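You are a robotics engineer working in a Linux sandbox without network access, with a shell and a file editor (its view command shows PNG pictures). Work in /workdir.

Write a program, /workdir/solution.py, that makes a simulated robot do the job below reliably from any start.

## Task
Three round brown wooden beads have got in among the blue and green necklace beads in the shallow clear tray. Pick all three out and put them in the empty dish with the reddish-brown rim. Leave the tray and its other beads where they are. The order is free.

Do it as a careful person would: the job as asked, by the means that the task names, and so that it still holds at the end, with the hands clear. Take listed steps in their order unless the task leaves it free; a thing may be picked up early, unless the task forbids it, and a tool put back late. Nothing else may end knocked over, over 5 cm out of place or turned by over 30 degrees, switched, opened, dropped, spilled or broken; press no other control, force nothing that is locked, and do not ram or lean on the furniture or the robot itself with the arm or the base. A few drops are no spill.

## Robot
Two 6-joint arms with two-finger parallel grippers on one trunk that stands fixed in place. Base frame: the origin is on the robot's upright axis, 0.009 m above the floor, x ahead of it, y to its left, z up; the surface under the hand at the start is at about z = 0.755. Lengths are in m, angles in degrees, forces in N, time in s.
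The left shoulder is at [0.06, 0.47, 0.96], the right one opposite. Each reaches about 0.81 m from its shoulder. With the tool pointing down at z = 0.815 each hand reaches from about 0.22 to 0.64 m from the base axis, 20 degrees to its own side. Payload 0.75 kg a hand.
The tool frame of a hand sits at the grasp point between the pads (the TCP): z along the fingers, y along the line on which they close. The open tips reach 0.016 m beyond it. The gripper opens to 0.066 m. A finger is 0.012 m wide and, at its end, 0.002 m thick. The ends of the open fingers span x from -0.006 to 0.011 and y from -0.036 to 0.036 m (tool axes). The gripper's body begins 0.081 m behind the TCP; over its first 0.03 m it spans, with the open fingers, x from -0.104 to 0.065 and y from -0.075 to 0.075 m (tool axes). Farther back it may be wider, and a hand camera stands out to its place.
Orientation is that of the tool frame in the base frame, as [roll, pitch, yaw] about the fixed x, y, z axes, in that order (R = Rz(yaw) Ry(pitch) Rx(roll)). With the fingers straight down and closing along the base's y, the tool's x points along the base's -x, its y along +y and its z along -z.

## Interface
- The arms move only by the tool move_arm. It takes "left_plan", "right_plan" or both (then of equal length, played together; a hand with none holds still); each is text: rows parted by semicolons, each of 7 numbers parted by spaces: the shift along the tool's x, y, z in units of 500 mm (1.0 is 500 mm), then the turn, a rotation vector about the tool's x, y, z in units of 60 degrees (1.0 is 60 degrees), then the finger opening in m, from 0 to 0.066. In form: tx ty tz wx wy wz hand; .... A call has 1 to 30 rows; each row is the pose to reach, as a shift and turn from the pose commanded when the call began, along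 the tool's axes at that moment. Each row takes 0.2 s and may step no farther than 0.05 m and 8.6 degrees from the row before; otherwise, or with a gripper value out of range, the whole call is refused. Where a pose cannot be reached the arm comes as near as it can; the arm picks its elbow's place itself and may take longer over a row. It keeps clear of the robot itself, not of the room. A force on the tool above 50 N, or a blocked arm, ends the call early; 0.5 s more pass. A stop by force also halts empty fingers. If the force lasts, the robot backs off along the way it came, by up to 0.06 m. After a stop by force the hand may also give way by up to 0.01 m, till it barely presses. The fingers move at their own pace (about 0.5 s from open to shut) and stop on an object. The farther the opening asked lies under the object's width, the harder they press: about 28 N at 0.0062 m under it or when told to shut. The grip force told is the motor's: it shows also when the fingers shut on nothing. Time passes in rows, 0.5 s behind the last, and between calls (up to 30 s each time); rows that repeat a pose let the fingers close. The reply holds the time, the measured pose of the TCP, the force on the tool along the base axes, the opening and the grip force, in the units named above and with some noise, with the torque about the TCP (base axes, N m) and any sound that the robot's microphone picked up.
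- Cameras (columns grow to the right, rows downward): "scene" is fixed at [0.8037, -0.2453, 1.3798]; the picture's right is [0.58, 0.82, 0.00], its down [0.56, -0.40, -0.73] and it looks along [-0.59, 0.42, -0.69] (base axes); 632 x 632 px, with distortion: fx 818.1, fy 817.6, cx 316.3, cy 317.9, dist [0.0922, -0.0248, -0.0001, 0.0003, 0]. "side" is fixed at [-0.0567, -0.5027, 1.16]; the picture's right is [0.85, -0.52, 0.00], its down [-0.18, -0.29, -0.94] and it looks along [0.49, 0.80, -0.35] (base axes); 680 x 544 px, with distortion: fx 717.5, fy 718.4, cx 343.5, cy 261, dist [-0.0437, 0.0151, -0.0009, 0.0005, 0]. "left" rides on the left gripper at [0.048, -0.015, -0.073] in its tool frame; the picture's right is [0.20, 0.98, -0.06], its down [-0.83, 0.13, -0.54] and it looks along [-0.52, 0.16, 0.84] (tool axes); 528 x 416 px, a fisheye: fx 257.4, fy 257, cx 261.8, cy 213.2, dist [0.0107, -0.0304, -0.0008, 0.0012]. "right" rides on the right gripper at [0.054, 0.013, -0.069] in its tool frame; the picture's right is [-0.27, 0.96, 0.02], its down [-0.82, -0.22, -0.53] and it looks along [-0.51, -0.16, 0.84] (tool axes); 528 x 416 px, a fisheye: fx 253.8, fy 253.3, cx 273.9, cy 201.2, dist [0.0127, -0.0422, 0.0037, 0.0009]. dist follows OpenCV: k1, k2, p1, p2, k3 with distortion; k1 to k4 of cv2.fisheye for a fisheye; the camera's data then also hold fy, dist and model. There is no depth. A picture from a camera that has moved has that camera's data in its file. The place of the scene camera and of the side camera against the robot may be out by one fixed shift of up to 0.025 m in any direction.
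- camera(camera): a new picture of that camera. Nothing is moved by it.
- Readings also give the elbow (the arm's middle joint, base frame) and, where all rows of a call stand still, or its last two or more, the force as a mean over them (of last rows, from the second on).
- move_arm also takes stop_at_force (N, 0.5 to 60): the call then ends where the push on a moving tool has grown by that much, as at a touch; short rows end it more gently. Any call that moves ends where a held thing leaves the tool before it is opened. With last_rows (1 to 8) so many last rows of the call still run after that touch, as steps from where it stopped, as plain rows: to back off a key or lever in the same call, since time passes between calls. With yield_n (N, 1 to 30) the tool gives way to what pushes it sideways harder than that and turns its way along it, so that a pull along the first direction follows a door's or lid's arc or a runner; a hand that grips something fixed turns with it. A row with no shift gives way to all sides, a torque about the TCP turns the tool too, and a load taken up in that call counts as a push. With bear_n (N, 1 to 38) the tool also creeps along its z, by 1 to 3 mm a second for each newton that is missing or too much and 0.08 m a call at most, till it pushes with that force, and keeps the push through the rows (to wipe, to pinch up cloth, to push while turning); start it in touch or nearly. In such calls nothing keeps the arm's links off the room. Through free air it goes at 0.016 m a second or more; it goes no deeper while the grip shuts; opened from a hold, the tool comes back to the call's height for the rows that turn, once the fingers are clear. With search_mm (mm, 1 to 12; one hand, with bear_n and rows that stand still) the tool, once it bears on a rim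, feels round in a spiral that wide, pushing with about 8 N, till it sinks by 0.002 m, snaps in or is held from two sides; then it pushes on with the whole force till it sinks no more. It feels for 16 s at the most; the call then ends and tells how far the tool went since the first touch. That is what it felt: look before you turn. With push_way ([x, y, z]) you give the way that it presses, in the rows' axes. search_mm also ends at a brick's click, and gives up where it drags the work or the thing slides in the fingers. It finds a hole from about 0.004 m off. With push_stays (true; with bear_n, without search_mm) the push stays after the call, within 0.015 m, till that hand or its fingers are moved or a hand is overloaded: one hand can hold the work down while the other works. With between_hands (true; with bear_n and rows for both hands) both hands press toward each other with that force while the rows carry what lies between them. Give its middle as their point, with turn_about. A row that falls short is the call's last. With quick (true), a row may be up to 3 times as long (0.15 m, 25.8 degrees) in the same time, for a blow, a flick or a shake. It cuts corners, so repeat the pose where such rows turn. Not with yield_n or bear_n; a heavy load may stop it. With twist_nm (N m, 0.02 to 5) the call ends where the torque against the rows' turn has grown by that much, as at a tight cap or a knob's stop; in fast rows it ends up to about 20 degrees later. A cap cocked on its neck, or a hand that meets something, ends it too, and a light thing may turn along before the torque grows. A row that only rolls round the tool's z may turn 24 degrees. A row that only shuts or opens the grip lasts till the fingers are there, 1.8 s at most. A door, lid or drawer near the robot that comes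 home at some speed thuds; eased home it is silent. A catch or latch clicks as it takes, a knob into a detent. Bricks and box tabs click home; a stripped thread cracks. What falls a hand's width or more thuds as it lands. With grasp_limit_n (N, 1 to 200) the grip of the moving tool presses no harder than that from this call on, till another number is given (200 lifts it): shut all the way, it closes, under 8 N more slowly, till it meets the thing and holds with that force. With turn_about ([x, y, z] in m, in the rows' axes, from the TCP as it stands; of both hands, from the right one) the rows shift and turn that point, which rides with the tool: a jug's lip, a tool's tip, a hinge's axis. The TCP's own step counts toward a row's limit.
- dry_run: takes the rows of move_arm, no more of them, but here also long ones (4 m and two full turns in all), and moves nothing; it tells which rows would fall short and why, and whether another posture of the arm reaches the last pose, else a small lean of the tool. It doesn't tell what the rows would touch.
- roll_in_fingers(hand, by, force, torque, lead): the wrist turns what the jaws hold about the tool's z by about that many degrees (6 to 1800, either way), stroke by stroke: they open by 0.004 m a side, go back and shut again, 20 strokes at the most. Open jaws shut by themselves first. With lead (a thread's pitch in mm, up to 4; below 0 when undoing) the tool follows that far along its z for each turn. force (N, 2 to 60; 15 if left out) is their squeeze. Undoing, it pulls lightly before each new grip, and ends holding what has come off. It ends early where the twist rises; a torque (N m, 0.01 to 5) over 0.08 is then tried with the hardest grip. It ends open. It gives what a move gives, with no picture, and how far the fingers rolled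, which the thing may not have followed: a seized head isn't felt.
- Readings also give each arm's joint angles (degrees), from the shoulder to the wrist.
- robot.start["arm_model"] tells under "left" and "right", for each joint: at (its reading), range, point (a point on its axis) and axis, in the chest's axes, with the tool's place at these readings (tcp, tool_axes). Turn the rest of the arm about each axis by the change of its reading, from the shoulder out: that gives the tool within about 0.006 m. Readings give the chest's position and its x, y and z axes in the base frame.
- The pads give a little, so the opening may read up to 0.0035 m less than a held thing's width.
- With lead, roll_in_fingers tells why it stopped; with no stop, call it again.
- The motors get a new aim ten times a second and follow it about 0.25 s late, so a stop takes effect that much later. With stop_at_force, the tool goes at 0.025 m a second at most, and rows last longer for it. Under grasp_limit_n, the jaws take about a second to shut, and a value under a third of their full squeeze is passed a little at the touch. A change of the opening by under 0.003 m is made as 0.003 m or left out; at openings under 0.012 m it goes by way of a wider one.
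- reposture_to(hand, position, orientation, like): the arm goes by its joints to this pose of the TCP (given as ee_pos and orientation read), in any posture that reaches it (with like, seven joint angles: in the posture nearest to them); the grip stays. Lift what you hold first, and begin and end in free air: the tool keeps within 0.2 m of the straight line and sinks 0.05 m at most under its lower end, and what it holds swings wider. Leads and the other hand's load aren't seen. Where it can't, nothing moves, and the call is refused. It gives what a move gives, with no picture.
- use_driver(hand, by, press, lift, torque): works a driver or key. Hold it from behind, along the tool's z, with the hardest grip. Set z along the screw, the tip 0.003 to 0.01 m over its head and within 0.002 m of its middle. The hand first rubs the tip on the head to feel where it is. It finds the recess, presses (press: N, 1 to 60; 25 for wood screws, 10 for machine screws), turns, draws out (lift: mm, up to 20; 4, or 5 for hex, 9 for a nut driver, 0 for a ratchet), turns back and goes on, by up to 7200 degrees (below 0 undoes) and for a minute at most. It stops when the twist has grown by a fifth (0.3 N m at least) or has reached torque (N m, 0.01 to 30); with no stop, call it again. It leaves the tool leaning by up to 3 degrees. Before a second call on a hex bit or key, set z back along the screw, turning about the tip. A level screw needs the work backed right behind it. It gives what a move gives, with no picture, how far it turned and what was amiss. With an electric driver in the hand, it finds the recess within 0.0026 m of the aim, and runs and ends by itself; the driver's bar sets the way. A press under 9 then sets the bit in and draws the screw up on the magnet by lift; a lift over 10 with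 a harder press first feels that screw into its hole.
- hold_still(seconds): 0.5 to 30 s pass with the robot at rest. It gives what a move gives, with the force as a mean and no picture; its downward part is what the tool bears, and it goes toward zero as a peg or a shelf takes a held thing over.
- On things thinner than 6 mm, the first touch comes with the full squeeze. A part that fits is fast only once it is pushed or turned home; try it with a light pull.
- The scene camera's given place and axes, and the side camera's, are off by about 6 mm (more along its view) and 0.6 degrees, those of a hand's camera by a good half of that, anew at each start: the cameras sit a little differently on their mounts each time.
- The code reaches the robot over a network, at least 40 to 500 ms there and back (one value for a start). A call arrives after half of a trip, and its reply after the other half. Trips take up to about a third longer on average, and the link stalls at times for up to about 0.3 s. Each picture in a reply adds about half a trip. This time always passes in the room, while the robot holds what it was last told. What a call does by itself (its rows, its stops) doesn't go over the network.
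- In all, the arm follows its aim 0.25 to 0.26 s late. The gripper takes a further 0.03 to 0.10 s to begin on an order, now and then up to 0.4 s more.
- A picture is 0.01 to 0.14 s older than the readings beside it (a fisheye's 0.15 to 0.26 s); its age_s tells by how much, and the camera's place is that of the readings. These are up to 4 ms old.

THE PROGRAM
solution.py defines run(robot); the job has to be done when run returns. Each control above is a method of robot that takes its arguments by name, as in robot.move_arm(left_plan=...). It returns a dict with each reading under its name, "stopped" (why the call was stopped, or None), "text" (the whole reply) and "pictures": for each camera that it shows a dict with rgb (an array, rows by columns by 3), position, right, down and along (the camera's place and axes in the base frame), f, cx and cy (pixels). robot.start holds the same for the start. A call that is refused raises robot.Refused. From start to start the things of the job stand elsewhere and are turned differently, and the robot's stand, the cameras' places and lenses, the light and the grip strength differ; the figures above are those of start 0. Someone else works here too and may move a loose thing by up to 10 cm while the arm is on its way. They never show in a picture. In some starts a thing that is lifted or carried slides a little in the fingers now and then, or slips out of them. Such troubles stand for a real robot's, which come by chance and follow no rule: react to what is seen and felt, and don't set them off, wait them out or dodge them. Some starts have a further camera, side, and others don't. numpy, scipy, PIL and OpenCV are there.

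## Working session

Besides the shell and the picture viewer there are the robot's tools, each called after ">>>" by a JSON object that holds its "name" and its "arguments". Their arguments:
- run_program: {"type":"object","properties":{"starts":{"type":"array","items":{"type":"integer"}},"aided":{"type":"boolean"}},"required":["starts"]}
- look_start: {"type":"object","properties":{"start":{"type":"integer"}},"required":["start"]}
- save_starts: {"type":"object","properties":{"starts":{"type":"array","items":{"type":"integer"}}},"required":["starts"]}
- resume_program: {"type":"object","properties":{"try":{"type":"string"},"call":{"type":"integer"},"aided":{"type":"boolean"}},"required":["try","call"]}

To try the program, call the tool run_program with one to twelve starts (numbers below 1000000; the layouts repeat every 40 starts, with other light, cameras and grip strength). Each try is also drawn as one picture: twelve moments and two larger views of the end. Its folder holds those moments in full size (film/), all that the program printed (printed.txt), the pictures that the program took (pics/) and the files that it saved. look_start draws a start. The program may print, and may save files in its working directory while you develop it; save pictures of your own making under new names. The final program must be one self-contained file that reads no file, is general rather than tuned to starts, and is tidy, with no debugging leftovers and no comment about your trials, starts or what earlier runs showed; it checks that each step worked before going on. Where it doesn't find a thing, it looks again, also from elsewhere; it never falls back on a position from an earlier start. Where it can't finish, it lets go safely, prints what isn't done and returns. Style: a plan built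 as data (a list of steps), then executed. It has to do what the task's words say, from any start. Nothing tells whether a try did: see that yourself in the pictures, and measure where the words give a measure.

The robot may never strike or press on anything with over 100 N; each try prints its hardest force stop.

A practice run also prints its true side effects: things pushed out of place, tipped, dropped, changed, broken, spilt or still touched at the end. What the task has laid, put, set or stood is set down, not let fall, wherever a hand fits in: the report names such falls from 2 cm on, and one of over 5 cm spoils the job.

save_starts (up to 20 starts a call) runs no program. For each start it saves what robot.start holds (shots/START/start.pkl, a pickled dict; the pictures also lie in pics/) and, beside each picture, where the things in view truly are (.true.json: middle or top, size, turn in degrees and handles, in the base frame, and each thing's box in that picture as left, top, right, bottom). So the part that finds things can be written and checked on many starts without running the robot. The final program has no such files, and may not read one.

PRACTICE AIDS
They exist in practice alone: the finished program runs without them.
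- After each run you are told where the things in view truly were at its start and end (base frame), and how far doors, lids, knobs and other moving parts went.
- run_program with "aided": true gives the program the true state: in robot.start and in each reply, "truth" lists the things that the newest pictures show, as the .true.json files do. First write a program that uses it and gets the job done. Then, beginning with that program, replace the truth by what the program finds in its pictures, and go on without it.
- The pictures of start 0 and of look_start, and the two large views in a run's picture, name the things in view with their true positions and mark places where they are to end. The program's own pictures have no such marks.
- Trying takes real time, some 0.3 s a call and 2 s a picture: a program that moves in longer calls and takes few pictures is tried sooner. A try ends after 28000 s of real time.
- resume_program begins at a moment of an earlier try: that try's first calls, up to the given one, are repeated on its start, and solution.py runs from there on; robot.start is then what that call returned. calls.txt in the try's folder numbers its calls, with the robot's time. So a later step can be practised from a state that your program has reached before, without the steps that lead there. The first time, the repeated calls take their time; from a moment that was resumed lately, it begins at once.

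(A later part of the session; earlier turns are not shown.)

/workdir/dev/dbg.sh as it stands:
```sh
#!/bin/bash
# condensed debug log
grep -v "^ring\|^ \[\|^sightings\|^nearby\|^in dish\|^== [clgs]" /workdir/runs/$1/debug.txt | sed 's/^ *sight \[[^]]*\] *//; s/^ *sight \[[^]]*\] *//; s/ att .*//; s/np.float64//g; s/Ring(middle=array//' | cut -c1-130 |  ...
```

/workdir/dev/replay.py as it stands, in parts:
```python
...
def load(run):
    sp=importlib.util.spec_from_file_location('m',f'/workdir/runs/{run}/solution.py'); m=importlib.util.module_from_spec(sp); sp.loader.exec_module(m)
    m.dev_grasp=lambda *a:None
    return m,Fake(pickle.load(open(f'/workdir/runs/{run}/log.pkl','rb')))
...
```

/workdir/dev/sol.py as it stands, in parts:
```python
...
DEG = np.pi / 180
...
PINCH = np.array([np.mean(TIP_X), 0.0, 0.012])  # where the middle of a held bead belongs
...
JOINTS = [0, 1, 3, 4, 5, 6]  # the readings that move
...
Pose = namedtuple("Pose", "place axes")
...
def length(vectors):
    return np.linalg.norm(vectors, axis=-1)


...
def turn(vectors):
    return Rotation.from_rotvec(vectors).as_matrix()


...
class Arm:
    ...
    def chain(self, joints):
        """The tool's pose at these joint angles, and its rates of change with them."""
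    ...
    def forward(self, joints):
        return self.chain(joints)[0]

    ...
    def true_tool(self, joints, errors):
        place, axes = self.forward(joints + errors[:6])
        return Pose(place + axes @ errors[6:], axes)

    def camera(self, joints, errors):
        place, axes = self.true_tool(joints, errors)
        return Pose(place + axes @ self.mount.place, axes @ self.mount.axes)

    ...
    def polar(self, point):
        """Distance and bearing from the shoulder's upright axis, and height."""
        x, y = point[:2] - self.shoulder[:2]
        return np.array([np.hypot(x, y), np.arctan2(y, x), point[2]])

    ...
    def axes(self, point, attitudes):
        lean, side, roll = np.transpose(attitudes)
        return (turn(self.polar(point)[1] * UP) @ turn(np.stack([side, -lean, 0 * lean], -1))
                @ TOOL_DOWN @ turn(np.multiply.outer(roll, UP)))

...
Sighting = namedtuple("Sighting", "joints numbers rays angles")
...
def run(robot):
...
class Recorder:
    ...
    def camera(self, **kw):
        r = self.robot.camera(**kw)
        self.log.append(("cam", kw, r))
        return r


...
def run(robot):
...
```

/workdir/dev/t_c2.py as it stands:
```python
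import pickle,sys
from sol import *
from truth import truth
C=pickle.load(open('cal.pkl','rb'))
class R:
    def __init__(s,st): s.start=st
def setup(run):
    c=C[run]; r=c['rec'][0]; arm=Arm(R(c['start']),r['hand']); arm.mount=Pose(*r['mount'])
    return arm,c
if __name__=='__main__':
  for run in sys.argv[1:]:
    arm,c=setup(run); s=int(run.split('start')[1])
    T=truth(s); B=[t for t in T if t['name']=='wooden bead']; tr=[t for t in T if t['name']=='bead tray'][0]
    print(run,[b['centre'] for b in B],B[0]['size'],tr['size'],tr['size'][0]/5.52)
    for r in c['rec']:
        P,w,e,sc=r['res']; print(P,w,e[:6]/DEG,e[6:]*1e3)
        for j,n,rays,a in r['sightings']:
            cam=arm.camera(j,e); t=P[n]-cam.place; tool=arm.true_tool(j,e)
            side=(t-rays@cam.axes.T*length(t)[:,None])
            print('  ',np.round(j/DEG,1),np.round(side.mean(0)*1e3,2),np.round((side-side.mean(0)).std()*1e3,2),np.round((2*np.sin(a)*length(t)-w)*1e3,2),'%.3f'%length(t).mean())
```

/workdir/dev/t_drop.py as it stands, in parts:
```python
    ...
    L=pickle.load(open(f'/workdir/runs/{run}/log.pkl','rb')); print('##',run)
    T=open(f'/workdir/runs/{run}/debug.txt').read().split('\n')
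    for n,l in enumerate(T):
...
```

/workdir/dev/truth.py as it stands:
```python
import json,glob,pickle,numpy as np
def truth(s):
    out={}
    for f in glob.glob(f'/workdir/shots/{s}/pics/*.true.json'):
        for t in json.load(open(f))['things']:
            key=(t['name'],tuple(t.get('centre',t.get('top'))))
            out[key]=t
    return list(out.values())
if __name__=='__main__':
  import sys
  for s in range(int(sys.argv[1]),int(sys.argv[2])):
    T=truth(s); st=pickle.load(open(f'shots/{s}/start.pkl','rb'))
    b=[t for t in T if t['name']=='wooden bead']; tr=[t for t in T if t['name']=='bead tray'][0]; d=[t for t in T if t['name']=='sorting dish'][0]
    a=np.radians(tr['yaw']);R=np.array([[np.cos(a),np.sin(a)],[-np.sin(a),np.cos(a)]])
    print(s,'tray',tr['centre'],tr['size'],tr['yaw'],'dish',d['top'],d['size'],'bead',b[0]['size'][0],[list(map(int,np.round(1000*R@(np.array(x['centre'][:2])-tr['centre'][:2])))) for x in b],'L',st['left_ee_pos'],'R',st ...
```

```bash
cd /workdir/dev; cat > t_c4.py <<'E'
from t_c2 import *
def data(run):
    arm,c=setup(run); s=int(run.split('start')[1]); h=arm.hand
    P0,w0,e0,_=c['rec'][0]['res']
    if len(P0)!=3 or len(c['rec'][0]['sightings'])!=6 or len(c['rec'][1]['res'][0])!=3: return None
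    S=[Sighting(*x) for x in c['rec'][0]['sightings']]
    P1=c['rec'][1]['res'][0]; m=np.array([length(P0-p).argmin() for p in P1])
    S+=[Sighting(x[0],m[x[1]],x[2],x[3]) for x in c['rec'][1]['sightings']]
    T=truth(s); B=np.array([t['centre'] for t in T if t['name']=='wooden bead']); w=[t for t in T if t['name']=='bead tray'][0]['size'][0]/5.52
    B=B[linear_sum_assignment(length((P0-P0.mean(0))[:,None]-(B-B.mean(0))))[1]]
    Q=np.array([np.radians(r[h+'_joint angles'])[JOINTS] for i,kw,r in c['moves']])
    last=[]
    for sg in S:
        k=length(Q[:18]-sg.joints).argmin(); d=np.zeros(6)
        for i in range(1,k+1): d=np.clip(d+(Q[i]-Q[i-1])/(.5*DEG),-1,1)
        last.append(d)
    def res(x,dq):
        o=[]
        for (j,n,rays,a),d in zip(S,dq):
            tool=arm.true_tool(j+d*DEG,np.r_[x[:6]*DEG,x[6:9]*1e-3]); Rm=turn(x[9:12]*DEG)
            A=tool.axes@Rm@arm.mount.axes; cp=tool.place+tool.axes@(PINCH+Rm@(arm.mount.place-PINCH))
            t=(B+x[13:22].reshape(3,3)*1e-3)[n]-cp
            o.append(np.r_[((t-rays@A.T*length(t)[:,None])@A[:,:2]).ravel()*1e3/.18,((2*np.sin(a)*length(t)-w)*1e3-x[12])/.5])
        return np.concatenate(o)
    sig=np.r_[[1,1,1,3,2,3],[.5]*3,[.3]*3,.5,[.4]*9]; Z=np.zeros((len(S),6))
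    f=least_squares(lambda x:np.r_[res(x,Z),x/sig],np.zeros(22)); x=f.x; r=res(x,Z); Jb=f.jac[:len(r)]
    y=r-Jb@x
    view=np.concatenate([[i]*(3*len(sg.numbers)) for i,sg in enumerate(S)])
    Jq=np.array([(res(x,Z+.01*np.eye(6)[j])-r)/.01 for j in range(6)]).T
    q=np.array([sg.joints for sg in S]); G=[]
    for j in q:
        (p,A),rates=arm.chain(j+x[:6]*DEG); com=A@np.array([0.005,0,-.11])
        G.append((rates[:3]+np.cross(rates[3:].T,com).T)[2])
    return dict(y=y,Jb=Jb,sig=sig,Jq=Jq,view=view,q=q,last=np.array(last),G=np.array(G),x=x,cost=f.cost,r=r)
if __name__=='__main__':
    D={r:data(r) for r in C}; D={r:d for r,d in D.items() if d}
    pickle.dump(D,open('lin.pkl','wb'))
    for r,d in D.items(): print(r,'%.0f'%d['cost'],d['x'][:13].round(1))
    print(np.std([d['x'][:13] for d in D.values()],0),np.mean([d['x'][:13] for d in D.values()],0))
E
python t_c4.py
cat > t_c5.py <<'E'
import pickle,numpy as np
np.set_printoptions(precision=2,suppress=True,linewidth=200)
D=pickle.load(open('lin.pkl','rb'))
def col(d,k,j):
    q=d['q'][:,j]; G=d['G'][:,j]
    f={'gain':q-q.mean(),'quad':(q-q.mean())**2,'last':d['last'][:,j],'grav':(G-G.mean())*10,'gsign':np.tanh(G/.004)}[k]
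    return d['Jq'][:,j]*f[d['view']]
def ev(d,ex,ret=False):
    A=np.c_[tuple([d['Jb']*d['sig']]+[col(d,k,j)*s for k,j,s in ex])]; y=d['y']
    best=None
    for n in (.5,.7,1,1.4,2):
        H=A.T@A/n**2+np.eye(A.shape[1]); z=np.linalg.solve(H,A.T@y/n**2)
        e=-.5*(((y-A@z)**2).sum()/n**2+z@z+np.linalg.slogdet(H)[1])-len(y)*np.log(n)
        if best is None or e>best[0]: best=e,-z[22:]*[s for k,j,s in ex],n
    return best if ret else best[0]
ex=[]
for it in range(6):
    base=np.array([ev(d,ex) for d in D.values()]); out=[]
    for k in ('gain','quad','last','grav','gsign'):
        for j in range(6):
            g,s=max((sum(ev(d,ex+[(k,j,s)]) for d in D.values())-base.sum(),s) for s in (.01,.02,.05,.1,.2,.4,.8,1.6,3))
            out.append((round(g),k,j,s))
    out.sort(reverse=True); print(out[:7]); ex.append(out[0][1:])
for r,d in D.items(): e=ev(d,ex,True); print(r,'%.0f'%(e[0]-ev(d,[])),e[1],e[2])
E
python t_c5.py
```

```text
010_start10 135 [-1.5  0.6 -1.1  4.4  1.2 -1.3 -0.  -0.5 -0.2  0.  -0.3 -0.  -0.2]
010_start12 14 [-0.3  0.1 -0.2 -0.   0.5 -1.3  0.4  0.3  0.4  0.  -0.1  0.   0.1]
010_start18 18 [-0.2  0.5 -0.8 -0.6  1.1 -2.1  0.  -0.   0.   0.1 -0.   0.   0.2]
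010_start6 74 [-0.5  1.9 -2.8  0.8  4.1  1.7  0.8  0.2  0.2 -0.1 -0.9 -0.  -0.1]
011_start51 52 [ 1.2  0.4 -0.2 -2.  -1.4 -4.8 -0.5  0.3 -0.9  0.2 -0.3 -0.1  0.2]
011_start54 17 [ 0.1  0.1 -0.3 -1.3  1.1 -0.2  0.1  0.2  0.4  0.2 -0.2 -0.   0.4]
011_start55 17 [-1.9 -0.9  1.   4.6 -0.5 -0.8  0.6 -0.1  0.5 -0.3 -0.4  0.   0.2]
011_start56 34 [-1.7 -0.2  0.5  5.9 -1.   2.1 -0.3  0.7 -0.7  0.1 -0.5 -0.  -0.2]
011_start59 33 [ 0.   0.7 -1.1  1.3 -0.3  1.  -0.2 -0.6 -0.6 -0.3 -0.2  0.  -0.1]
011_start60 29 [-0.1 -0.1  0.5  1.3 -1.2  2.7 -0.1  0.5 -0.4  0.2 -0.6 -0.  -0.1]
011_start62 19 [ 0.6 -0.3  1.1 -1.3 -2.3  5.1 -1.   0.1 -0.6 -0.   0.3 -0.1 -0. ]
011_start64 11 [-0.6 -0.4  0.8  2.2 -1.   2.2 -0.2 -0.  -0.2 -0.1  0.  -0.  -0.1]
011_start65 88 [ 1.2 -0.   0.5 -3.2 -1.1  0.9  0.5 -1.4 -0.3 -1.2  0.1  0.   0.5]
011_start69 42 [ 0.3  0.2 -0.1 -0.8  0.6 -2.5  0.2 -0.1  0.4 -0.2 -0.2  0.   0.1]
012_start104 14 [-0.5 -0.1  0.4  2.2 -0.8  2.4 -0.   0.4 -0.3  0.1 -0.2 -0.  -0.1]
012_start33 11 [-1.1 -0.3  0.6  3.2 -0.5  0.2  0.3  0.2 -0.1 -0.  -0.3 -0.   0. ]
012_start34 114 [ 1.3  1.1 -1.6 -3.3  0.9  0.6  0.5  0.2 -0.1 -0.2 -0.4 -0.   0.3]
012_start36 32 [ 0.6  1.2 -2.3 -2.3  4.  -6.  -0.5 -0.3  0.2  0.1  0.3  0.1  0. ]
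012_start39 62 [-1.8  0.1 -0.6  4.3  2.  -1.5  0.5 -0.1  0.7 -0.1  0.1 -0.   0.6]
012_start42 44 [ 0.6  0.1  0.1 -3.1  0.3  1.   0.   0.2  0.8  0.2 -0.  -0.   0.4]
012_start47 30 [-0.3  0.1 -0.2  0.7  0.7 -1.4  0.7 -0.3  0.3 -0.4 -0.   0.   0.4]
012_start75 48 [ 0.6  1.2 -1.8 -2.3  1.3  1.6 -0.3 -0.1  0.8  0.1 -0.2 -0.   0.2]
012_start96 22 [-1.8 -0.5  0.9  6.1 -1.3  1.7 -0.6  0.3 -0.6 -0.1 -0.4 -0.  -0.1]
013_start40 38 [-0.1  0.5 -0.5  1.2 -0.5  3.3  0.   0.5 -0.2 -0.1 -0.8 -0.   0.1]
013_start43 17 [-0.2 -0.1  0.6  0.8 -0.9  0.2 -0.5  0.2 -0.4 -0.1 -0.1 -0.   0.1]
013_start45 33 [-0.7 -0.3  0.2  0.1  1.7 -3.8  0.8 -0.7  1.1 -0.1  0.3  0.1  0.6]
013_start57 26 [-2.2  0.2 -0.5  4.   2.3 -4.3  0.6  0.1  0.8 -0.1 -0.1 -0.  -0. ]
013_start58 19 [-0.2  0.3 -0.3 -0.6  0.8 -2.6  0.1 -0.2  0.4 -0.1 -0.2  0.   0.3]
013_start61 23 [-1.  -0.2 -0.2  1.   2.  -0.   1.2 -0.   1.   0.1  0.4  0.   0.3]
013_start66 7 [-1.1 -0.1  0.2  3.  -0.2 -0.2  0.1 -0.2 -0.1 -0.2 -0.2  0.  -0. ]
013_start71 43 [ 0.   0.7 -0.6  1.  -0.6 -0.4 -0.9  0.2 -0.7 -0.  -0.3 -0.  -0.2]
013_start72 15 [-2.1 -0.4 -0.1  4.8  1.3 -1.   0.8 -0.   0.5 -0.2  0.1  0.   0.3]
013_start77 30 [ 0.  -0.3  0.3 -0.5  0.5  1.7  0.7 -0.5  0.8 -0.2 -0.2 -0.   0.5]
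013_start94 13 [ 0.2  0.  -0.2 -1.4  1.  -0.1  0.6  0.1  0.7 -0.   0.1 -0.   0.4]
013_start99 35 [ 0.   0.6 -0.8  1.2 -0.5  0.9 -0.2 -0.6 -1.4 -0.2 -0.   0.  -0.3]
014_start1009 215 [ 0.5 -0.4  0.7 -1.3 -0.8  2.1 -0.3 -0.1  1.7 -0.3  0.  -0.   0.2]
014_start150030 157 [-0.5  0.4 -0.8  0.4  1.7  1.5  0.7 -0.2  0.9 -0.2 -0.1 -0.   0.7]
014_start20417 28 [-2.2  0.2 -0.5  3.9  2.3 -3.7  0.7  0.4  0.5 -0.  -0.3 -0.   0.1]
014_start27183 20 [ 0.3  0.3 -0.8 -0.8  1.4 -2.9  0.8 -0.   0.7 -0.1 -0.4  0.   0.1]
014_start314159 83 [-1.8 -0.3  0.   4.2  1.6 -0.9  1.4 -0.2  0.7 -0.4 -0.1 -0.   0.8]
014_start333333 9 [-0.1  0.3 -0.2  0.3  0.   3.3 -0.  -0.1 -0.2 -0.1  0.1 -0.   0.1]
014_start4242 39 [ 0.7  0.5 -0.5 -3.1  0.6  0.4  0.2 -0.7  0.5 -0.4  0.3  0.   0.4]
014_start517281 37 [-0.2 -0.3  1.   2.4 -2.7  0.2 -1.1 -0.7 -0.7 -0.4 -0.4  0.  -0.1]
014_start68012 11 [-0.3  0.1 -0.1  0.1  0.4 -0.5  0.1 -0.1  0.2 -0.2  0.2  0.   0.2]
014_start770125 198 [-0.2  0.8 -1.5 -0.6  2.7 -3.3 -0.1  0.3  0.3  0.5  0.2  0.   0.6]
014_start8808 15 [ 0.2  0.2  0.1 -0.3 -0.6  2.6  0.2  0.1 -0.2  0.2 -0.  -0.  -0. ]
014_start912346 9 [-1.1 -0.3  0.6  2.9 -0.5 -0.6 -0.3  0.3 -0.1  0.1  0.  -0.   0.2]
[0.9191 0.5145 0.8411 2.4763 1.4379 2.3118 0.5443 0.3826 0.6055 0.2455 0.2833 0.0267 0.2591] [-0.3813  0.1671 -0.2235  0.8418  0.42   -0.1434  0.1389 -0.0398  0.1387 -0.0818 -0.1268 -0.0034  0.1666]
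[(312, 'gain', 2, 0.8), (213, 'gain', 3, 0.4), (210, 'grav', 3, 0.8), (198, 'grav', 4, 0.8), (198, 'gain', 4, 0.8), (192, 'gain', 1, 0.4), (126, 'last', 2, 0.01)]
[(83, 'quad', 0, 0.4), (82, 'quad', 3, 0.2), (76, 'grav', 4, 0.8), (75, 'grav', 3, 0.4), (71, 'gain', 3, 0.4), (68, 'grav', 2, 0.4), (51, 'last', 1, 0.02)]
[(83, 'grav', 4, 0.8), (75, 'grav', 3, 0.4), (72, 'grav', 2, 0.4), (72, 'gain', 3, 0.4), (53, 'last', 1, 0.02), (38, 'gain', 4, 0.4), (34, 'gain', 1, 0.4)]
[(40, 'last', 3, 0.02), (35, 'last', 4, 0.02), (34, 'quad', 4, 3), (34, 'grav', 3, 0.4), (33, 'quad', 1, 3), (33, 'gsign', 3, 0.05), (31, 'gain', 3, 0.4)]
[(38, 'last', 4, 0.02), (37, 'quad', 4, 3), (35, 'quad', 1, 3), (33, 'gsign', 3, 0.05), (29, 'gain', 1, 0.4), (28, 'gsign', 4, 0.1), (28, 'grav', 3, 0.4)]
[(33, 'gsign', 3, 0.05), (30, 'quad', 4, 3), (29, 'quad', 1, 3), (29, 'grav', 3, 0.4), (25, 'gain', 3, 0.4), (25, 'gain', 1, 0.4), (24, 'gain', 0, 0.4)]
010_start10 -2 [ 0.17  0.09  0.54  0.01  0.   -0.  ] 2
010_start12 4 [ 0.34 -0.15 -0.12 -0.01 -0.   -0.  ] 0.5
010_start18 4 [-0.55 -0.66 -0.18 -0.01 -0.   -0.01] 0.5
010_start6 50 [ 0.92 -0.31  0.04 -0.02  0.05  0.12] 0.5
011_start51 3 [-0.61 -0.05  0.02 -0.01  0.    0.01] 1
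011_start54 15 [ 0.51  0.27 -0.94  0.01  0.02 -0.05] 0.5
011_start55 7 [ 0.24 -0.05  0.64  0.   -0.01 -0.04] 0.5
011_start56 41 [-0.4  -0.24  0.84 -0.04 -0.    0.03] 0.5
011_start59 20 [-0.67  0.21  0.02  0.    0.01 -0.06] 0.7
011_start60 8 [-0.54 -0.31  0.35 -0.01 -0.02  0.08] 0.7
011_start62 10 [-0.42  0.01 -0.42 -0.    0.   -0.13] 0.5
011_start64 2 [ 0.22 -0.17  0.47 -0.02  0.    0.03] 0.5
011_start65 3 [ 0.25  0.04 -0.77 -0.   -0.   -0.09] 1.4
011_start69 -2 [ 0.12 -0.33  0.53  0.01 -0.    0.02] 1
012_start104 18 [-0.13  0.09  0.68  0.01 -0.    0.03] 0.5
012_start33 7 [ 0.21  0.42 -0.15 -0.    0.03  0.02] 0.5
012_start34 1 [-0.7  -0.05  0.07  0.   -0.01  0.03] 2
012_start36 33 [ 0.95 -0.1   0.81 -0.01 -0.04 -0.06] 0.5
012_start39 2 [ 0.76  0.41  0.4  -0.01 -0.01  0.05] 1
012_start42 8 [ 0.48 -0.09 -0.66  0.01  0.03  0.03] 1
012_start47 3 [-0.11 -0.21 -0.51  0.01 -0.01  0.02] 0.7
012_start75 30 [-0.85  1.12  1.    0.04 -0.02  0.04] 0.7
012_start96 20 [-0.65  0.21  0.46  0.01 -0.01 -0.04] 0.5
013_start40 4 [-0.32  0.26  0.19  0.    0.02  0.  ] 1
013_start43 9 [-0.22 -0.55  0.14  0.    0.01 -0.01] 0.5
013_start45 34 [ 0.55 -1.02 -0.37  0.    0.01  0.01] 0.5
013_start57 8 [ 0.   -0.99 -0.64 -0.01  0.05 -0.02] 0.5
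013_start58 3 [-0.1  -0.36 -0.37  0.02 -0.01 -0.  ] 0.7
013_start61 26 [ 0.33 -0.73 -0.28 -0.01  0.    0.02] 0.5
013_start66 1 [-0.61 -0.18 -0.52  0.01  0.01  0.03] 0.5
013_start71 14 [-0.45  0.18  0.5  -0.03  0.01 -0.01] 0.7
013_start72 1 [ 0.21  0.01 -0.38 -0.    0.01 -0.  ] 0.5
013_start77 6 [ 0.56 -0.21  0.3   0.   -0.01 -0.01] 0.7
013_start94 11 [ 0.68 -0.17  0.19  0.01 -0.01  0.  ] 0.5
013_start99 21 [-0.66  0.13 -0.07 -0.01  0.01 -0.03] 0.7
014_start1009 1 [ 0.39  0.08 -0.63  0.02  0.01 -0.02] 2
014_start150030 8 [ 0.24 -0.41 -1.2   0.01 -0.01  0.04] 2
014_start20417 9 [ 0.14 -0.01 -0.65 -0.    0.01  0.05] 0.5
014_start27183 7 [ 0.42 -0.43  0.62  0.02 -0.01  0.  ] 0.5
014_start314159 15 [ 0.6   0.33 -0.68  0.   -0.03  0.04] 1
014_start333333 2 [-0.45  0.07 -0.61 -0.01 -0.01 -0.03] 0.5
014_start4242 4 [ 0.51 -0.   -0.38 -0.01 -0.01  0.  ] 1
014_start517281 50 [-1.02 -0.1  -0.35  0.01  0.02  0.02] 0.5
014_start68012 1 [ 0.03 -0.58 -0.37  0.01  0.   -0.01] 0.5
014_start770125 57 [-0.57 -1.08 -3.61  0.04  0.03 -0.06] 0.7
014_start8808 12 [-0.74 -0.56 -0.61  0.01  0.    0.07] 0.5
014_start912346 1 [ 0.27 -0.18  0.44  0.02  0.01  0.01] 0.5
```

```bash
cd /workdir/dev; cat > t_c6.py <<'E'
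from t_c2 import *
import re
def wtrue(s):
    sz=[t for t in truth(s) if t['name']=='bead tray'][0]['size']
    lo=max((sz[0]-.0005)/5.52,(sz[1]-.0005)/4.14); hi=min((sz[0]+.0005)/5.52,(sz[1]+.0005)/4.14)
    return (lo+hi)/2
def fit2(arm,S,places,width,free,tsig=.2,rsig=.3,psig=6,vsig=1.0,jsig=2.5,ssig=.5):
    # x: joints6,t3,rot3,width,gains(5x3),places
    q=np.array([s.joints for s in S]); qm=q.mean(0); e0=arm.errors.copy(); m0=arm.mount; n=len(S)
    lee=free*np.r_[.1*DEG,[jsig*DEG]*5,[tsig*1e-3]*3,[rsig*DEG]*3]
    dist=length(q[:,:5]-np.median(q[:,:5],0))
    def mount(x):
        R=turn(x[9:12]*lee[9:]); return Pose(PINCH+R@(m0.place-PINCH),R@m0.axes)
    def rm(x):
        arm.mount=mount(x); a,b=[],[]
        for (j,k,rays,ang),v,dd in zip(S,x[13:13+3*n].reshape(-1,3),dist):
            cam=arm.camera(j,e0+x[:9]*lee[:9]); t=x[13+3*n:].reshape(-1,3)[k]-cam.place-v*dd*vsig*1e-3
            a.append(t-rays@cam.axes.T*length(t)[:,None]); b.append(2*np.sin(ang)*length(t)-x[12])
        return np.concatenate(a),np.concatenate(b)
    def res(x):
        a,b=rm(x); h=x[15+3*n::3]
        d=arm.true_tool(qm,e0+x[:9]*lee[:9]).place; p=arm.forward(qm).place
        d=(arm.polar(d)-arm.polar(p))[[0,2]]
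        return np.r_[a.ravel()/.0002,b/(ssig*1e-3),(h-h.mean())/.0004,(x[12]-width)/.0008,x[:12],x[13:13+3*n],d/(psig*1e-3)]
    x=least_squares(res,np.r_[np.zeros(12),width,np.zeros(3*n),places.ravel()],loss='soft_l1',f_scale=3,x_scale='jac',max_nfev=30).x
    arm.mount=mount(x); arm.errors=e0+x[:9]*lee[:9]
    return x[13+3*n:].reshape(-1,3),x[12]
def depth(arm,S,P): return np.mean([length(P[s.numbers]-arm.camera(s.joints,arm.errors).place).mean() for s in S])
def one(a):
    run,kw=a
    arm,c=setup(run); r0,r1=c['rec']; S0=[Sighting(*x) for x in r0['sightings']]; S1=[Sighting(*x) for x in r1['sightings']]
    if kw is None: arm.errors=r1['res'][2]; return depth(arm,S1,r1['res'][0]),r1['res'][1]
    P,w=fit2(arm,S0,r0['places'],r0['width'],1,**kw)
    P,w=fit2(arm,S1,r1['res'][0]-r1['res'][0].mean(0)+P.mean(0),w,0,**kw)
    return depth(arm,S1,P),w
def grips(run):
    t=open(f'/workdir/runs/{run}/debug.txt').read()
    t=t[:t.index('== survey',t.index('== grip'))] if '== grip' in t else ''
    g=re.search(r'gap (\S+)',t)
    if not g or t.count('== survey')>1: return np.nan,np.nan
    f=lambda s:np.array([float(x) for x in re.findall(r'-?\d+\.\d*',s)])
    gr=min((float(m[0]),m[1]) for m in re.findall(r'grasp cost (\S+) \[.*?\] (\[.*?\])',t))
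    return float(g.group(1)),(f(gr[1])+f(re.findall(r'miss (\[.*?\])',t)[-1]))[2]
if __name__=='__main__':
    from multiprocessing import Pool
    runs=list(C); W=np.array([wtrue(int(r.split('start')[1])) for r in runs])*1e3; G=np.array([grips(r) for r in runs])
    V=eval(sys.argv[1]); out=[]
    with Pool(2) as p:
        for kw in V:
            o=np.array(p.map(one,[(r,kw) for r in runs]))*1e3; out.append(o)
            e=(o[:,1]/W-1)*o[:,0]
            z=G[:,1]+(o[:,0]-out[0][:,0])*.87; g=(G[:,0]-W)/.185-z
            print(kw,'size-depth err mean %.2f sd %.2f max %.1f'%(e.mean(),e.std(),np.abs(e-e.mean()).max()),'gap-depth sd %.2f'%np.nanstd(g),flush=True)
    for i,r in enumerate(runs): print(r,'gap-w %.2f z %.1f'%(G[i,0]-W[i],G[i,1]),np.array([(o[i,1]/W[i]-1)*o[i,0] for o in out]).round(1))
E
time OMP_NUM_THREADS=1 python t_c6.py "[None,dict(tsig=.01,rsig=.01,psig=100,vsig=0),dict(tsig=.01,rsig=.01,psig=6,vsig=1),dict(tsig=.2,rsig=.3,psig=6,vsig=1),dict(tsig=.7,rsig=.01,psig=6,vsig=0),dict(tsig=.5,rsig=.01,psig=6,vsig=2)]"
```

```text
None size-depth err mean 1.45 sd 2.02 max 6.5 gap-depth sd 1.37
{'tsig': 0.01, 'rsig': 0.01, 'psig': 100, 'vsig': 0} size-depth err mean 1.96 sd 1.96 max 4.7 gap-depth sd 1.76
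{'tsig': 0.01, 'rsig': 0.01, 'psig': 6, 'vsig': 1} size-depth err mean 1.94 sd 1.96 max 4.7 gap-depth sd 1.75
{'tsig': 0.2, 'rsig': 0.3, 'psig': 6, 'vsig': 1} size-depth err mean 1.51 sd 1.66 max 5.3 gap-depth sd 1.45
{'tsig': 0.7, 'rsig': 0.01, 'psig': 6, 'vsig': 0} size-depth err mean 1.76 sd 1.85 max 5.6 gap-depth sd 1.41
{'tsig': 0.5, 'rsig': 0.01, 'psig': 6, 'vsig': 2} size-depth err mean 1.77 sd 1.61 max 4.1 gap-depth sd 1.61
010_start10 gap-w nan z nan [1.8 2.2 2.1 1.  1.6 2.1]
010_start12 gap-w nan z nan [0.4 0.4 0.4 0.4 0.9 0.9]
010_start18 gap-w nan z nan [3.2 2.4 2.4 2.6 3.2 2.8]
010_start6 gap-w nan z nan [-3.9  0.5  0.5 -1.5 -2.9  0.4]
011_start51 gap-w -0.23 z 0.5 [4.4 5.6 5.6 4.4 4.4 4.3]
011_start54 gap-w -0.65 z -1.1 [3.2 5.3 5.3 3.8 3.8 4. ]
011_start55 gap-w -0.56 z 0.8 [2.8 2.1 2.  1.6 3.  2.3]
011_start56 gap-w -0.29 z -0.7 [2.7 1.4 1.4 1.8 2.4 1.6]
011_start59 gap-w -0.14 z -0.7 [2.3 1.4 1.4 1.8 1.6 1. ]
011_start60 gap-w -0.27 z -0.8 [2.1 2.3 2.2 1.4 2.6 1.9]
011_start62 gap-w -0.60 z -0.8 [3.2 1.7 1.7 1.8 2.6 1.2]
011_start64 gap-w -0.58 z 0.9 [-0.2 -0.6 -0.6 -0.6 -0.6 -0.5]
011_start65 gap-w -0.47 z -0.5 [7.5 5.6 5.6 6.8 7.3 5.9]
011_start69 gap-w -0.25 z -0.5 [ 0.1  0.9  0.9 -0.4  0.8 -0.4]
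012_start104 gap-w -0.68 z 0.2 [1.7 0.4 0.4 0.8 1.5 0.8]
012_start33 gap-w -0.51 z -1.5 [ 0.6  0.3  0.3 -0.   0.6  0.2]
012_start34 gap-w -0.46 z 0.2 [1.1 3.2 3.  0.7 2.1 1.9]
012_start36 gap-w -0.67 z -1.0 [0.8 0.9 1.  1.3 1.1 1.4]
012_start39 gap-w 0.00 z -0.6 [2.8 3.3 3.3 2.9 3.8 3. ]
012_start42 gap-w -0.36 z -0.5 [3.8 5.  5.  3.8 3.9 3.8]
012_start47 gap-w -0.23 z -0.4 [1.4 3.7 3.8 2.6 1.4 3.2]
012_start75 gap-w -0.63 z 0.9 [1.1 4.2 4.1 1.8 2.1 3.2]
012_start96 gap-w -0.49 z 0.8 [2.6 2.6 2.6 2.3 2.4 2.4]
013_start40 gap-w -0.68 z 0.6 [2.5 4.  4.  2.9 3.2 3.4]
013_start43 gap-w -0.47 z -0.4 [2.9 3.2 3.2 3.  2.8 3. ]
013_start45 gap-w -0.64 z 0.5 [0.9 1.  1.  0.9 1.4 0.9]
013_start57 gap-w -0.38 z 0.2 [ 0.1 -1.1 -1.2 -0.3  1.1 -0. ]
013_start58 gap-w -0.57 z -0.2 [1.9 4.1 4.1 2.7 2.6 3.7]
013_start61 gap-w -0.60 z -0.2 [-0.3 -2.7 -2.8 -1.1 -0.5 -1.3]
013_start66 gap-w -0.56 z -0.6 [-0.2  0.3  0.2 -0.3  0.2  0.3]
013_start71 gap-w -0.49 z 0.7 [4.1 3.8 3.9 3.8 3.7 3.7]
013_start72 gap-w -0.32 z 0.1 [1.8 1.4 1.4 1.5 1.8 1.5]
013_start77 gap-w -0.24 z -0.3 [1.5 2.4 2.4 1.1 2.  2. ]
013_start94 gap-w -0.45 z 0.2 [1.3 1.8 1.8 1.7 2.3 1.8]
013_start99 gap-w -0.14 z -0.4 [-0.1 -2.  -2.1 -0.8 -1.7 -2.1]
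014_start1009 gap-w -0.14 z -1.1 [-1.8  2.1  2.  -0.  -2.   0.8]
014_start150030 gap-w -0.44 z -0.5 [-0.6  2.3  2.2  0.8  1.   1. ]
014_start20417 gap-w -0.38 z -0.4 [ 1.2 -1.  -1.1 -0.1  1.7  0.2]
014_start27183 gap-w -0.40 z 0.4 [1.3 1.4 1.4 0.9 1.6 1.5]
014_start314159 gap-w 0.20 z -0.7 [1.8 2.6 2.6 1.2 4.4 2.4]
014_start333333 gap-w -0.66 z -0.3 [2.2 1.6 1.6 2.1 2.2 1.9]
014_start4242 gap-w -0.36 z -0.4 [2.7 4.2 3.9 2.9 3.1 3.7]
014_start517281 gap-w -0.20 z 0.0 [3.4 2.9 3.  3.  3.1 2.9]
014_start68012 gap-w -0.67 z -1.7 [0.4 0.5 0.5 0.5 0.4 0.7]
014_start770125 gap-w nan z nan [-5.   4.7  4.8  3.7 -1.6  3.7]
014_start8808 gap-w -0.57 z 0.0 [-0.5 -1.5 -1.5 -1.6 -0.7 -1.2]
014_start912346 gap-w -0.46 z -0.1 [1.2 1.4 1.4 1.6 0.9 1.4]
real	1m23.423s
user	2m36.850s
sys	0m0.149s
```

```bash
cd /workdir/dev; time OMP_NUM_THREADS=1 python t_c6.py "[None,dict(tsig=.01,rsig=.3,psig=100,vsig=0),dict(tsig=.01,rsig=.3,psig=4,vsig=0),dict(tsig=.01,rsig=.2,psig=4,vsig=0),dict(tsig=.01,rsig=.3,psig=4,vsig=1),dict(tsig=.01,rsig=.3,psig=4,vsig=2),dict(tsig=.3,rsig=.2,psig=4,vsig=0)]"; grep -n "^gap" ../runs/014_start770125/debug.txt
```

```text
None size-depth err mean 1.45 sd 2.02 max 6.5 gap-depth sd 1.37
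{'tsig': 0.01, 'rsig': 0.3, 'psig': 100, 'vsig': 0} size-depth err mean 1.51 sd 1.82 max 6.9 gap-depth sd 1.44
{'tsig': 0.01, 'rsig': 0.3, 'psig': 4, 'vsig': 0} size-depth err mean 1.51 sd 1.82 max 6.6 gap-depth sd 1.45
{'tsig': 0.01, 'rsig': 0.2, 'psig': 4, 'vsig': 0} size-depth err mean 1.63 sd 1.75 max 5.4 gap-depth sd 1.47
{'tsig': 0.01, 'rsig': 0.3, 'psig': 4, 'vsig': 1} size-depth err mean 1.52 sd 1.71 max 5.3 gap-depth sd 1.46
{'tsig': 0.01, 'rsig': 0.3, 'psig': 4, 'vsig': 2} size-depth err mean 1.53 sd 1.66 max 4.5 gap-depth sd 1.51
{'tsig': 0.3, 'rsig': 0.2, 'psig': 4, 'vsig': 0} size-depth err mean 1.65 sd 1.63 max 4.9 gap-depth sd 1.41
010_start10 gap-w nan z nan [1.8 0.7 1.  1.5 1.1 1.3 1.2]
010_start12 gap-w nan z nan [0.4 0.5 0.2 0.3 0.3 0.5 0.6]
010_start18 gap-w nan z nan [3.2 2.9 2.7 2.6 2.5 2.3 3. ]
010_start6 gap-w nan z nan [-3.9 -2.3 -2.4 -1.8 -1.7 -0.7 -1.8]
011_start51 gap-w -0.23 z 0.5 [4.4 4.8 4.9 5.1 4.3 4.1 4.8]
011_start54 gap-w -0.65 z -1.1 [3.2 4.  4.1 4.4 4.1 4.  4. ]
011_start55 gap-w -0.56 z 0.8 [2.8 1.9 1.8 1.9 1.4 1.7 2.4]
011_start56 gap-w -0.29 z -0.7 [2.7 2.3 2.1 1.9 1.7 1.4 1.9]
011_start59 gap-w -0.14 z -0.7 [2.3 2.6 2.4 2.1 1.8 1.  1.7]
011_start60 gap-w -0.27 z -0.8 [2.1 1.8 1.4 1.7 1.3 1.3 1.8]
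011_start62 gap-w -0.60 z -0.8 [3.2 2.2 2.2 2.1 1.9 1.6 2.1]
011_start64 gap-w -0.58 z 0.9 [-0.2 -0.9 -0.6 -0.6 -0.6 -0.7 -0.6]
011_start65 gap-w -0.47 z -0.5 [7.5 8.4 8.1 7.  6.8 6.1 6.6]
011_start69 gap-w -0.25 z -0.5 [ 0.1 -0.1 -0.   0.3 -0.2 -0.3  0.7]
012_start104 gap-w -0.68 z 0.2 [1.7 1.3 1.4 1.1 0.7 0.4 1.2]
012_start33 gap-w -0.51 z -1.5 [ 0.6  0.1  0.   0.1 -0.1 -0.2  0.4]
012_start34 gap-w -0.46 z 0.2 [1.1 0.5 0.2 1.1 0.8 1.3 1.1]
012_start36 gap-w -0.67 z -1.0 [0.8 0.9 1.4 1.3 1.4 1.2 1.3]
012_start39 gap-w 0.00 z -0.6 [2.8 2.9 2.7 3.  3.  3.1 3.4]
012_start42 gap-w -0.36 z -0.5 [3.8 4.2 4.  4.3 4.1 4.2 3.9]
012_start47 gap-w -0.23 z -0.4 [1.4 1.9 2.  2.4 2.7 3.  2. ]
012_start75 gap-w -0.63 z 0.9 [1.1 0.8 0.6 1.7 1.7 2.1 1.8]
012_start96 gap-w -0.49 z 0.8 [2.6 2.4 2.4 2.5 2.3 2.1 2.5]
013_start40 gap-w -0.68 z 0.6 [2.5 2.9 2.6 3.  2.7 2.8 2.9]
013_start43 gap-w -0.47 z -0.4 [2.9 3.1 3.2 3.2 3.  3.  3. ]
013_start45 gap-w -0.64 z 0.5 [0.9 1.  0.8 0.9 1.  1.1 1.2]
013_start57 gap-w -0.38 z 0.2 [ 0.1 -0.4 -0.2 -0.6 -0.5 -0.6  0.5]
013_start58 gap-w -0.57 z -0.2 [1.9 2.  1.9 2.6 2.7 3.1 2.4]
013_start61 gap-w -0.60 z -0.2 [-0.3 -0.8 -1.2 -1.6 -1.3 -1.4 -1.3]
013_start66 gap-w -0.56 z -0.6 [-0.2 -0.6 -0.8 -0.4 -0.4 -0.1 -0.2]
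013_start71 gap-w -0.49 z 0.7 [4.1 4.  4.4 4.1 3.7 3.2 4.1]
013_start72 gap-w -0.32 z 0.1 [1.8 1.7 1.6 1.6 1.5 1.5 1.7]
013_start77 gap-w -0.24 z -0.3 [1.5 0.7 0.6 1.1 1.1 1.5 1.3]
013_start94 gap-w -0.45 z 0.2 [1.3 1.5 1.7 1.8 1.7 1.7 2.2]
013_start99 gap-w -0.14 z -0.4 [-0.1  0.3  0.5 -0.2 -0.7 -1.4 -0.9]
014_start1009 gap-w -0.14 z -1.1 [-1.8 -0.  -0.3  0.1  0.1  0.4 -0.4]
014_start150030 gap-w -0.44 z -0.5 [-0.6  2.1  2.4  2.4  1.1  1.   1.8]
014_start20417 gap-w -0.38 z -0.4 [ 1.2 -0.8 -0.5 -0.7 -0.4 -0.5  0.5]
014_start27183 gap-w -0.40 z 0.4 [1.3 1.4 1.3 1.3 0.8 1.  1.6]
014_start314159 gap-w 0.20 z -0.7 [1.8 1.  1.2 1.7 1.3 1.9 2.7]
014_start333333 gap-w -0.66 z -0.3 [2.2 2.1 2.2 2.  2.  1.9 2.1]
014_start4242 gap-w -0.36 z -0.4 [2.7 2.1 2.  2.6 2.9 3.3 2.7]
014_start517281 gap-w -0.20 z 0.0 [3.4 2.7 2.9 2.9 2.8 2.6 2.8]
014_start68012 gap-w -0.67 z -1.7 [0.4 0.4 0.4 0.4 0.5 0.6 0.5]
014_start770125 gap-w nan z nan [-5.   1.1  1.7  2.8  4.3  4.6  0.6]
014_start8808 gap-w -0.57 z 0.0 [-0.5 -1.5 -1.6 -1.6 -1.7 -1.6 -1.4]
014_start912346 gap-w -0.46 z -0.1 [1.2 1.6 1.8 1.7 1.7 1.6 1.2]
real	1m37.297s
user	3m6.137s
sys	0m0.185s
```

```bash
cd /workdir/dev; ./dbg.sh 014_start770125 | grep -v "^grasp cost\|^tray score\|^fit\|^== " | cut -c1-700 | head -70
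```

```text
group [0.622 0.109 0.82 ] dish ([ 0.4  , -0.08 ,  0.835]), radius=(0.055999999999999994), score=0.610046923160553)
arm left [(0.698), (0.837)]
finger fits [[-0.9979  3.4831  2.265  -3.3953 -1.9402  2.0055]
dish [ 0.367  -0.0768  0.7875] scatter 1.19
room [3.9, 2.0, 1.2]
0.03 [-1. 0.6 0.5] 0.015 [ 1.1 -1.1 1.6] 0.015 [ 1.2 -1.4 -0.1] 0.015 [-0.1 1.3 -2. ] 0.015 [-2.8 1.1 -0.7] 0.015 [-0.9 0.6 -0.6] 0.007 [0.4 0.1 0.5] 0.0 [-0.6 1.1 0.5] !! call 49 stopped in row 2 (left hand): the held thing left the tool; the commanded pose is now the measured one ['stopped in row
grip: stopped in row 2 (left hand): the held thing left the tool; the commanded pose is now the measured one
room [3.9, 1.5, 0.8]
0.03 [-0.2 -1. -0.1] 0.015 [ 0.1 -1.6 -0.4] 0.015 [0.4 0. 0.1] 0.007 [-0.3 0. 0.2] 0.0 [ 0.1 0.3 -0.3] grip: there is no bead between the fingers
room [2.3, 4.0, 3.2]
0.03 [-3.8 -0.8 0. ] 0.03 [ 0.2 0.1 -1.1] 0.015 [4.1 0.7 3.4] 0.015 [ 0.3 -0.9 -0.4] 0.007 [-0.6 -0.1 0.7] 0.0 [-0.2 0.1 -0.4] grip: there is no bead between the fingers
room [2.9, 13.0, 1000.0]
0.03 [-0.2 0.7 0.5] 0.015 [ 0.8 -0.4 0.8] 0.007 [ 0.2 0.5 -0.9] 0.0 [-0.6 0.1 0.7] grip: there is no bead between the fingers
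room [1.5, 22.0, 1000.0]
0.03 [ 1.1 1.2 -0.2] 0.015 [1.1 3.1 1.5] 0.015 [0. 0.7 0.3] 0.007 [ 1.2 1.1 -0.2] 0.0 [ 0.4 -1.2 3.2] 0.0 [-0.1 -2.5 1.4] 0.0 [ 0.3 -0.2 -2.5] 0.0 [ 0.3 -2. 4.1] 0.0 [ 0.5 -4. 8. ] 0.0 [ 0.1 -3. 1.5] !! call 147 stopped in row 2 (left hand): the force on the tool passed its limit at 50 N (the readings are from after the stop); t
grip: stopped in row 2 (left hand): the force on the tool passed its limit at 50 N (the readings are from after the stop); the com
spot [ -9.214  -22.2445 -11.943 ] [18. -0. -0.]
11.3 9.0 6.6 2.4 0.9 -0.9 -3.3 -4.7 -5.5 -5.7 dish [ 0.3668 -0.0751  0.7873] scatter 0.32
room [3.0, 14.2, 1000.0]
0.03 [ 2. -1.8 1.2] 0.015 [ 3.3 -1.6 -4.1] 0.015 [-0.9 -1.8 1.4] 0.015 [-2.2 0.3 1.9] 0.015 [0.4 0.2 0.2] 0.007 [ 1.4 -1.4 0.6] 0.0 [-4. 2. 6.2] 0.0 [-0.2 1.1 0.4] grip: there is no bead between the fingers
room [5.7, 3.7, 1000.0]
0.03 [-0.1 -0.8 0.2] 0.015 [0.5 0.3 0.3] 0.007 [ 0. -0.1 0.5] 0.0 [ 1.5 0.2 -0.5] grip: there is no bead between the fingers
room [2.1, 3.9, 1000.0]
0.03 [-1. -1.5 0.5] 0.015 [ 0.8 0.9 -0.1] 0.007 [0.7 0.1 0.7] 0.0 [-0.1 -0.4 -0. ] grip: there is no bead between the fingers
room [1.7, 12.0, 1000.0]
0.03 [-1. 3.2 3.3] 0.03 [ 0.5 0.7 -0.2] 0.015 [ 1. -0.9 0.6] 0.007 [ 0.9 -2.3 0.3] 0.007 [ 0.6 -0.8 -0.5] 0.0 [-0.8 -1.7 -0.3] grip: there is no bead between the fingers
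room [0.8, 11.1, 1000.0]
0.03 [ 1.2 -2.7 1.8] 0.015 [0.9 1.2 0.3] 0.015 [-0.7 1.5 -0.3] 0.015 [-0.4 0.7 -0.5] 0.007 [-0.1 -0. 0.5] 0.0 [ 0.1 0.1 -0.4] grip: there is no bead between the fingers
room [2.9, 14.9, 1000.0]
0.03 [-0. -3.3 2.2] 0.03 [ 1.1 -1.7 -0.5] 0.015 [-0.8 2.4 0.2] 0.015 [ 1.2 -0.1 -0.2] 0.007 [-0.5 2. -0.8] 0.007 [ 0.1 0.3 -1. ] 0.0 [-0.1 0.6 1.6] 0.0 [ 0.2 -0.8 -0.6] grip: there is no bead between the fingers
room [2.3, 9.5, 1000.0]
0.03 [0.3 2.7 1.9] 0.015 [ 0.9 -0.3 0.8] 0.007 [ 0.7 -2.2 -0.1] 0.007 [ 0.4 -0.9 -0.3] 0.0 [ 1.3 -1.1 0.9] grip: there is no bead between the fingers
room [-2.1, 2.6, 1000.0]
0.03 [-0.1 -1.5 0.5] 0.015 [ 0.6 -0.5 -0.1] 0.007 [-1.7 1.7 -0.5] 0.007 [-1. 1. -2.1] 0.0 [ 0.6 -0.6 1.7] 0.0 [ 0.7 -0.4 0.7] grip: there is no bead between the fingers
room [0.9, -1.7, 1000.0]
0.03 [-1.9 2.7 0.9] 0.015 [ 1.8 4.9 -0.3] 0.015 [ 6.2 -8.2 9.4] 0.015 [ 4.7 -3.9 11.7] !! call 385 stopped in row 4 (left hand): the force on the tool passed its limit at 50 N (the readings are from after the stop); t
close in: stopped in row 4 (left hand): the force on the tool passed its limit at 50 N (the readings are from after the stop); the
room [-2.4, 1.5, 1000.0]
0.03 [4. 0.6 1.5] 0.03 [ 2.1 1.5 -0.5] 0.015 [-3.4 -0.9 -0.6] 0.015 [-0. 0.2 -0.8] 0.007 [-0.1 -1.3 -0.2] 0.0 [-0.7 -0.2 0.9] grip: there is no bead between the fingers
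room [0.8, 1.7, 1000.0]
0.03 [ 1.9 -1.3 1.2] 0.015 [-1.2 -0.1 -0.7] 0.007 [-0.9 1.6 -1. ] 0.007 [-0.1 0.4 -0.3] 0.0 [ 0.1 -0.1 0.1] grip: there is no bead between the fingers
Not done: 2 of the wooden beads are not in the dish.
```

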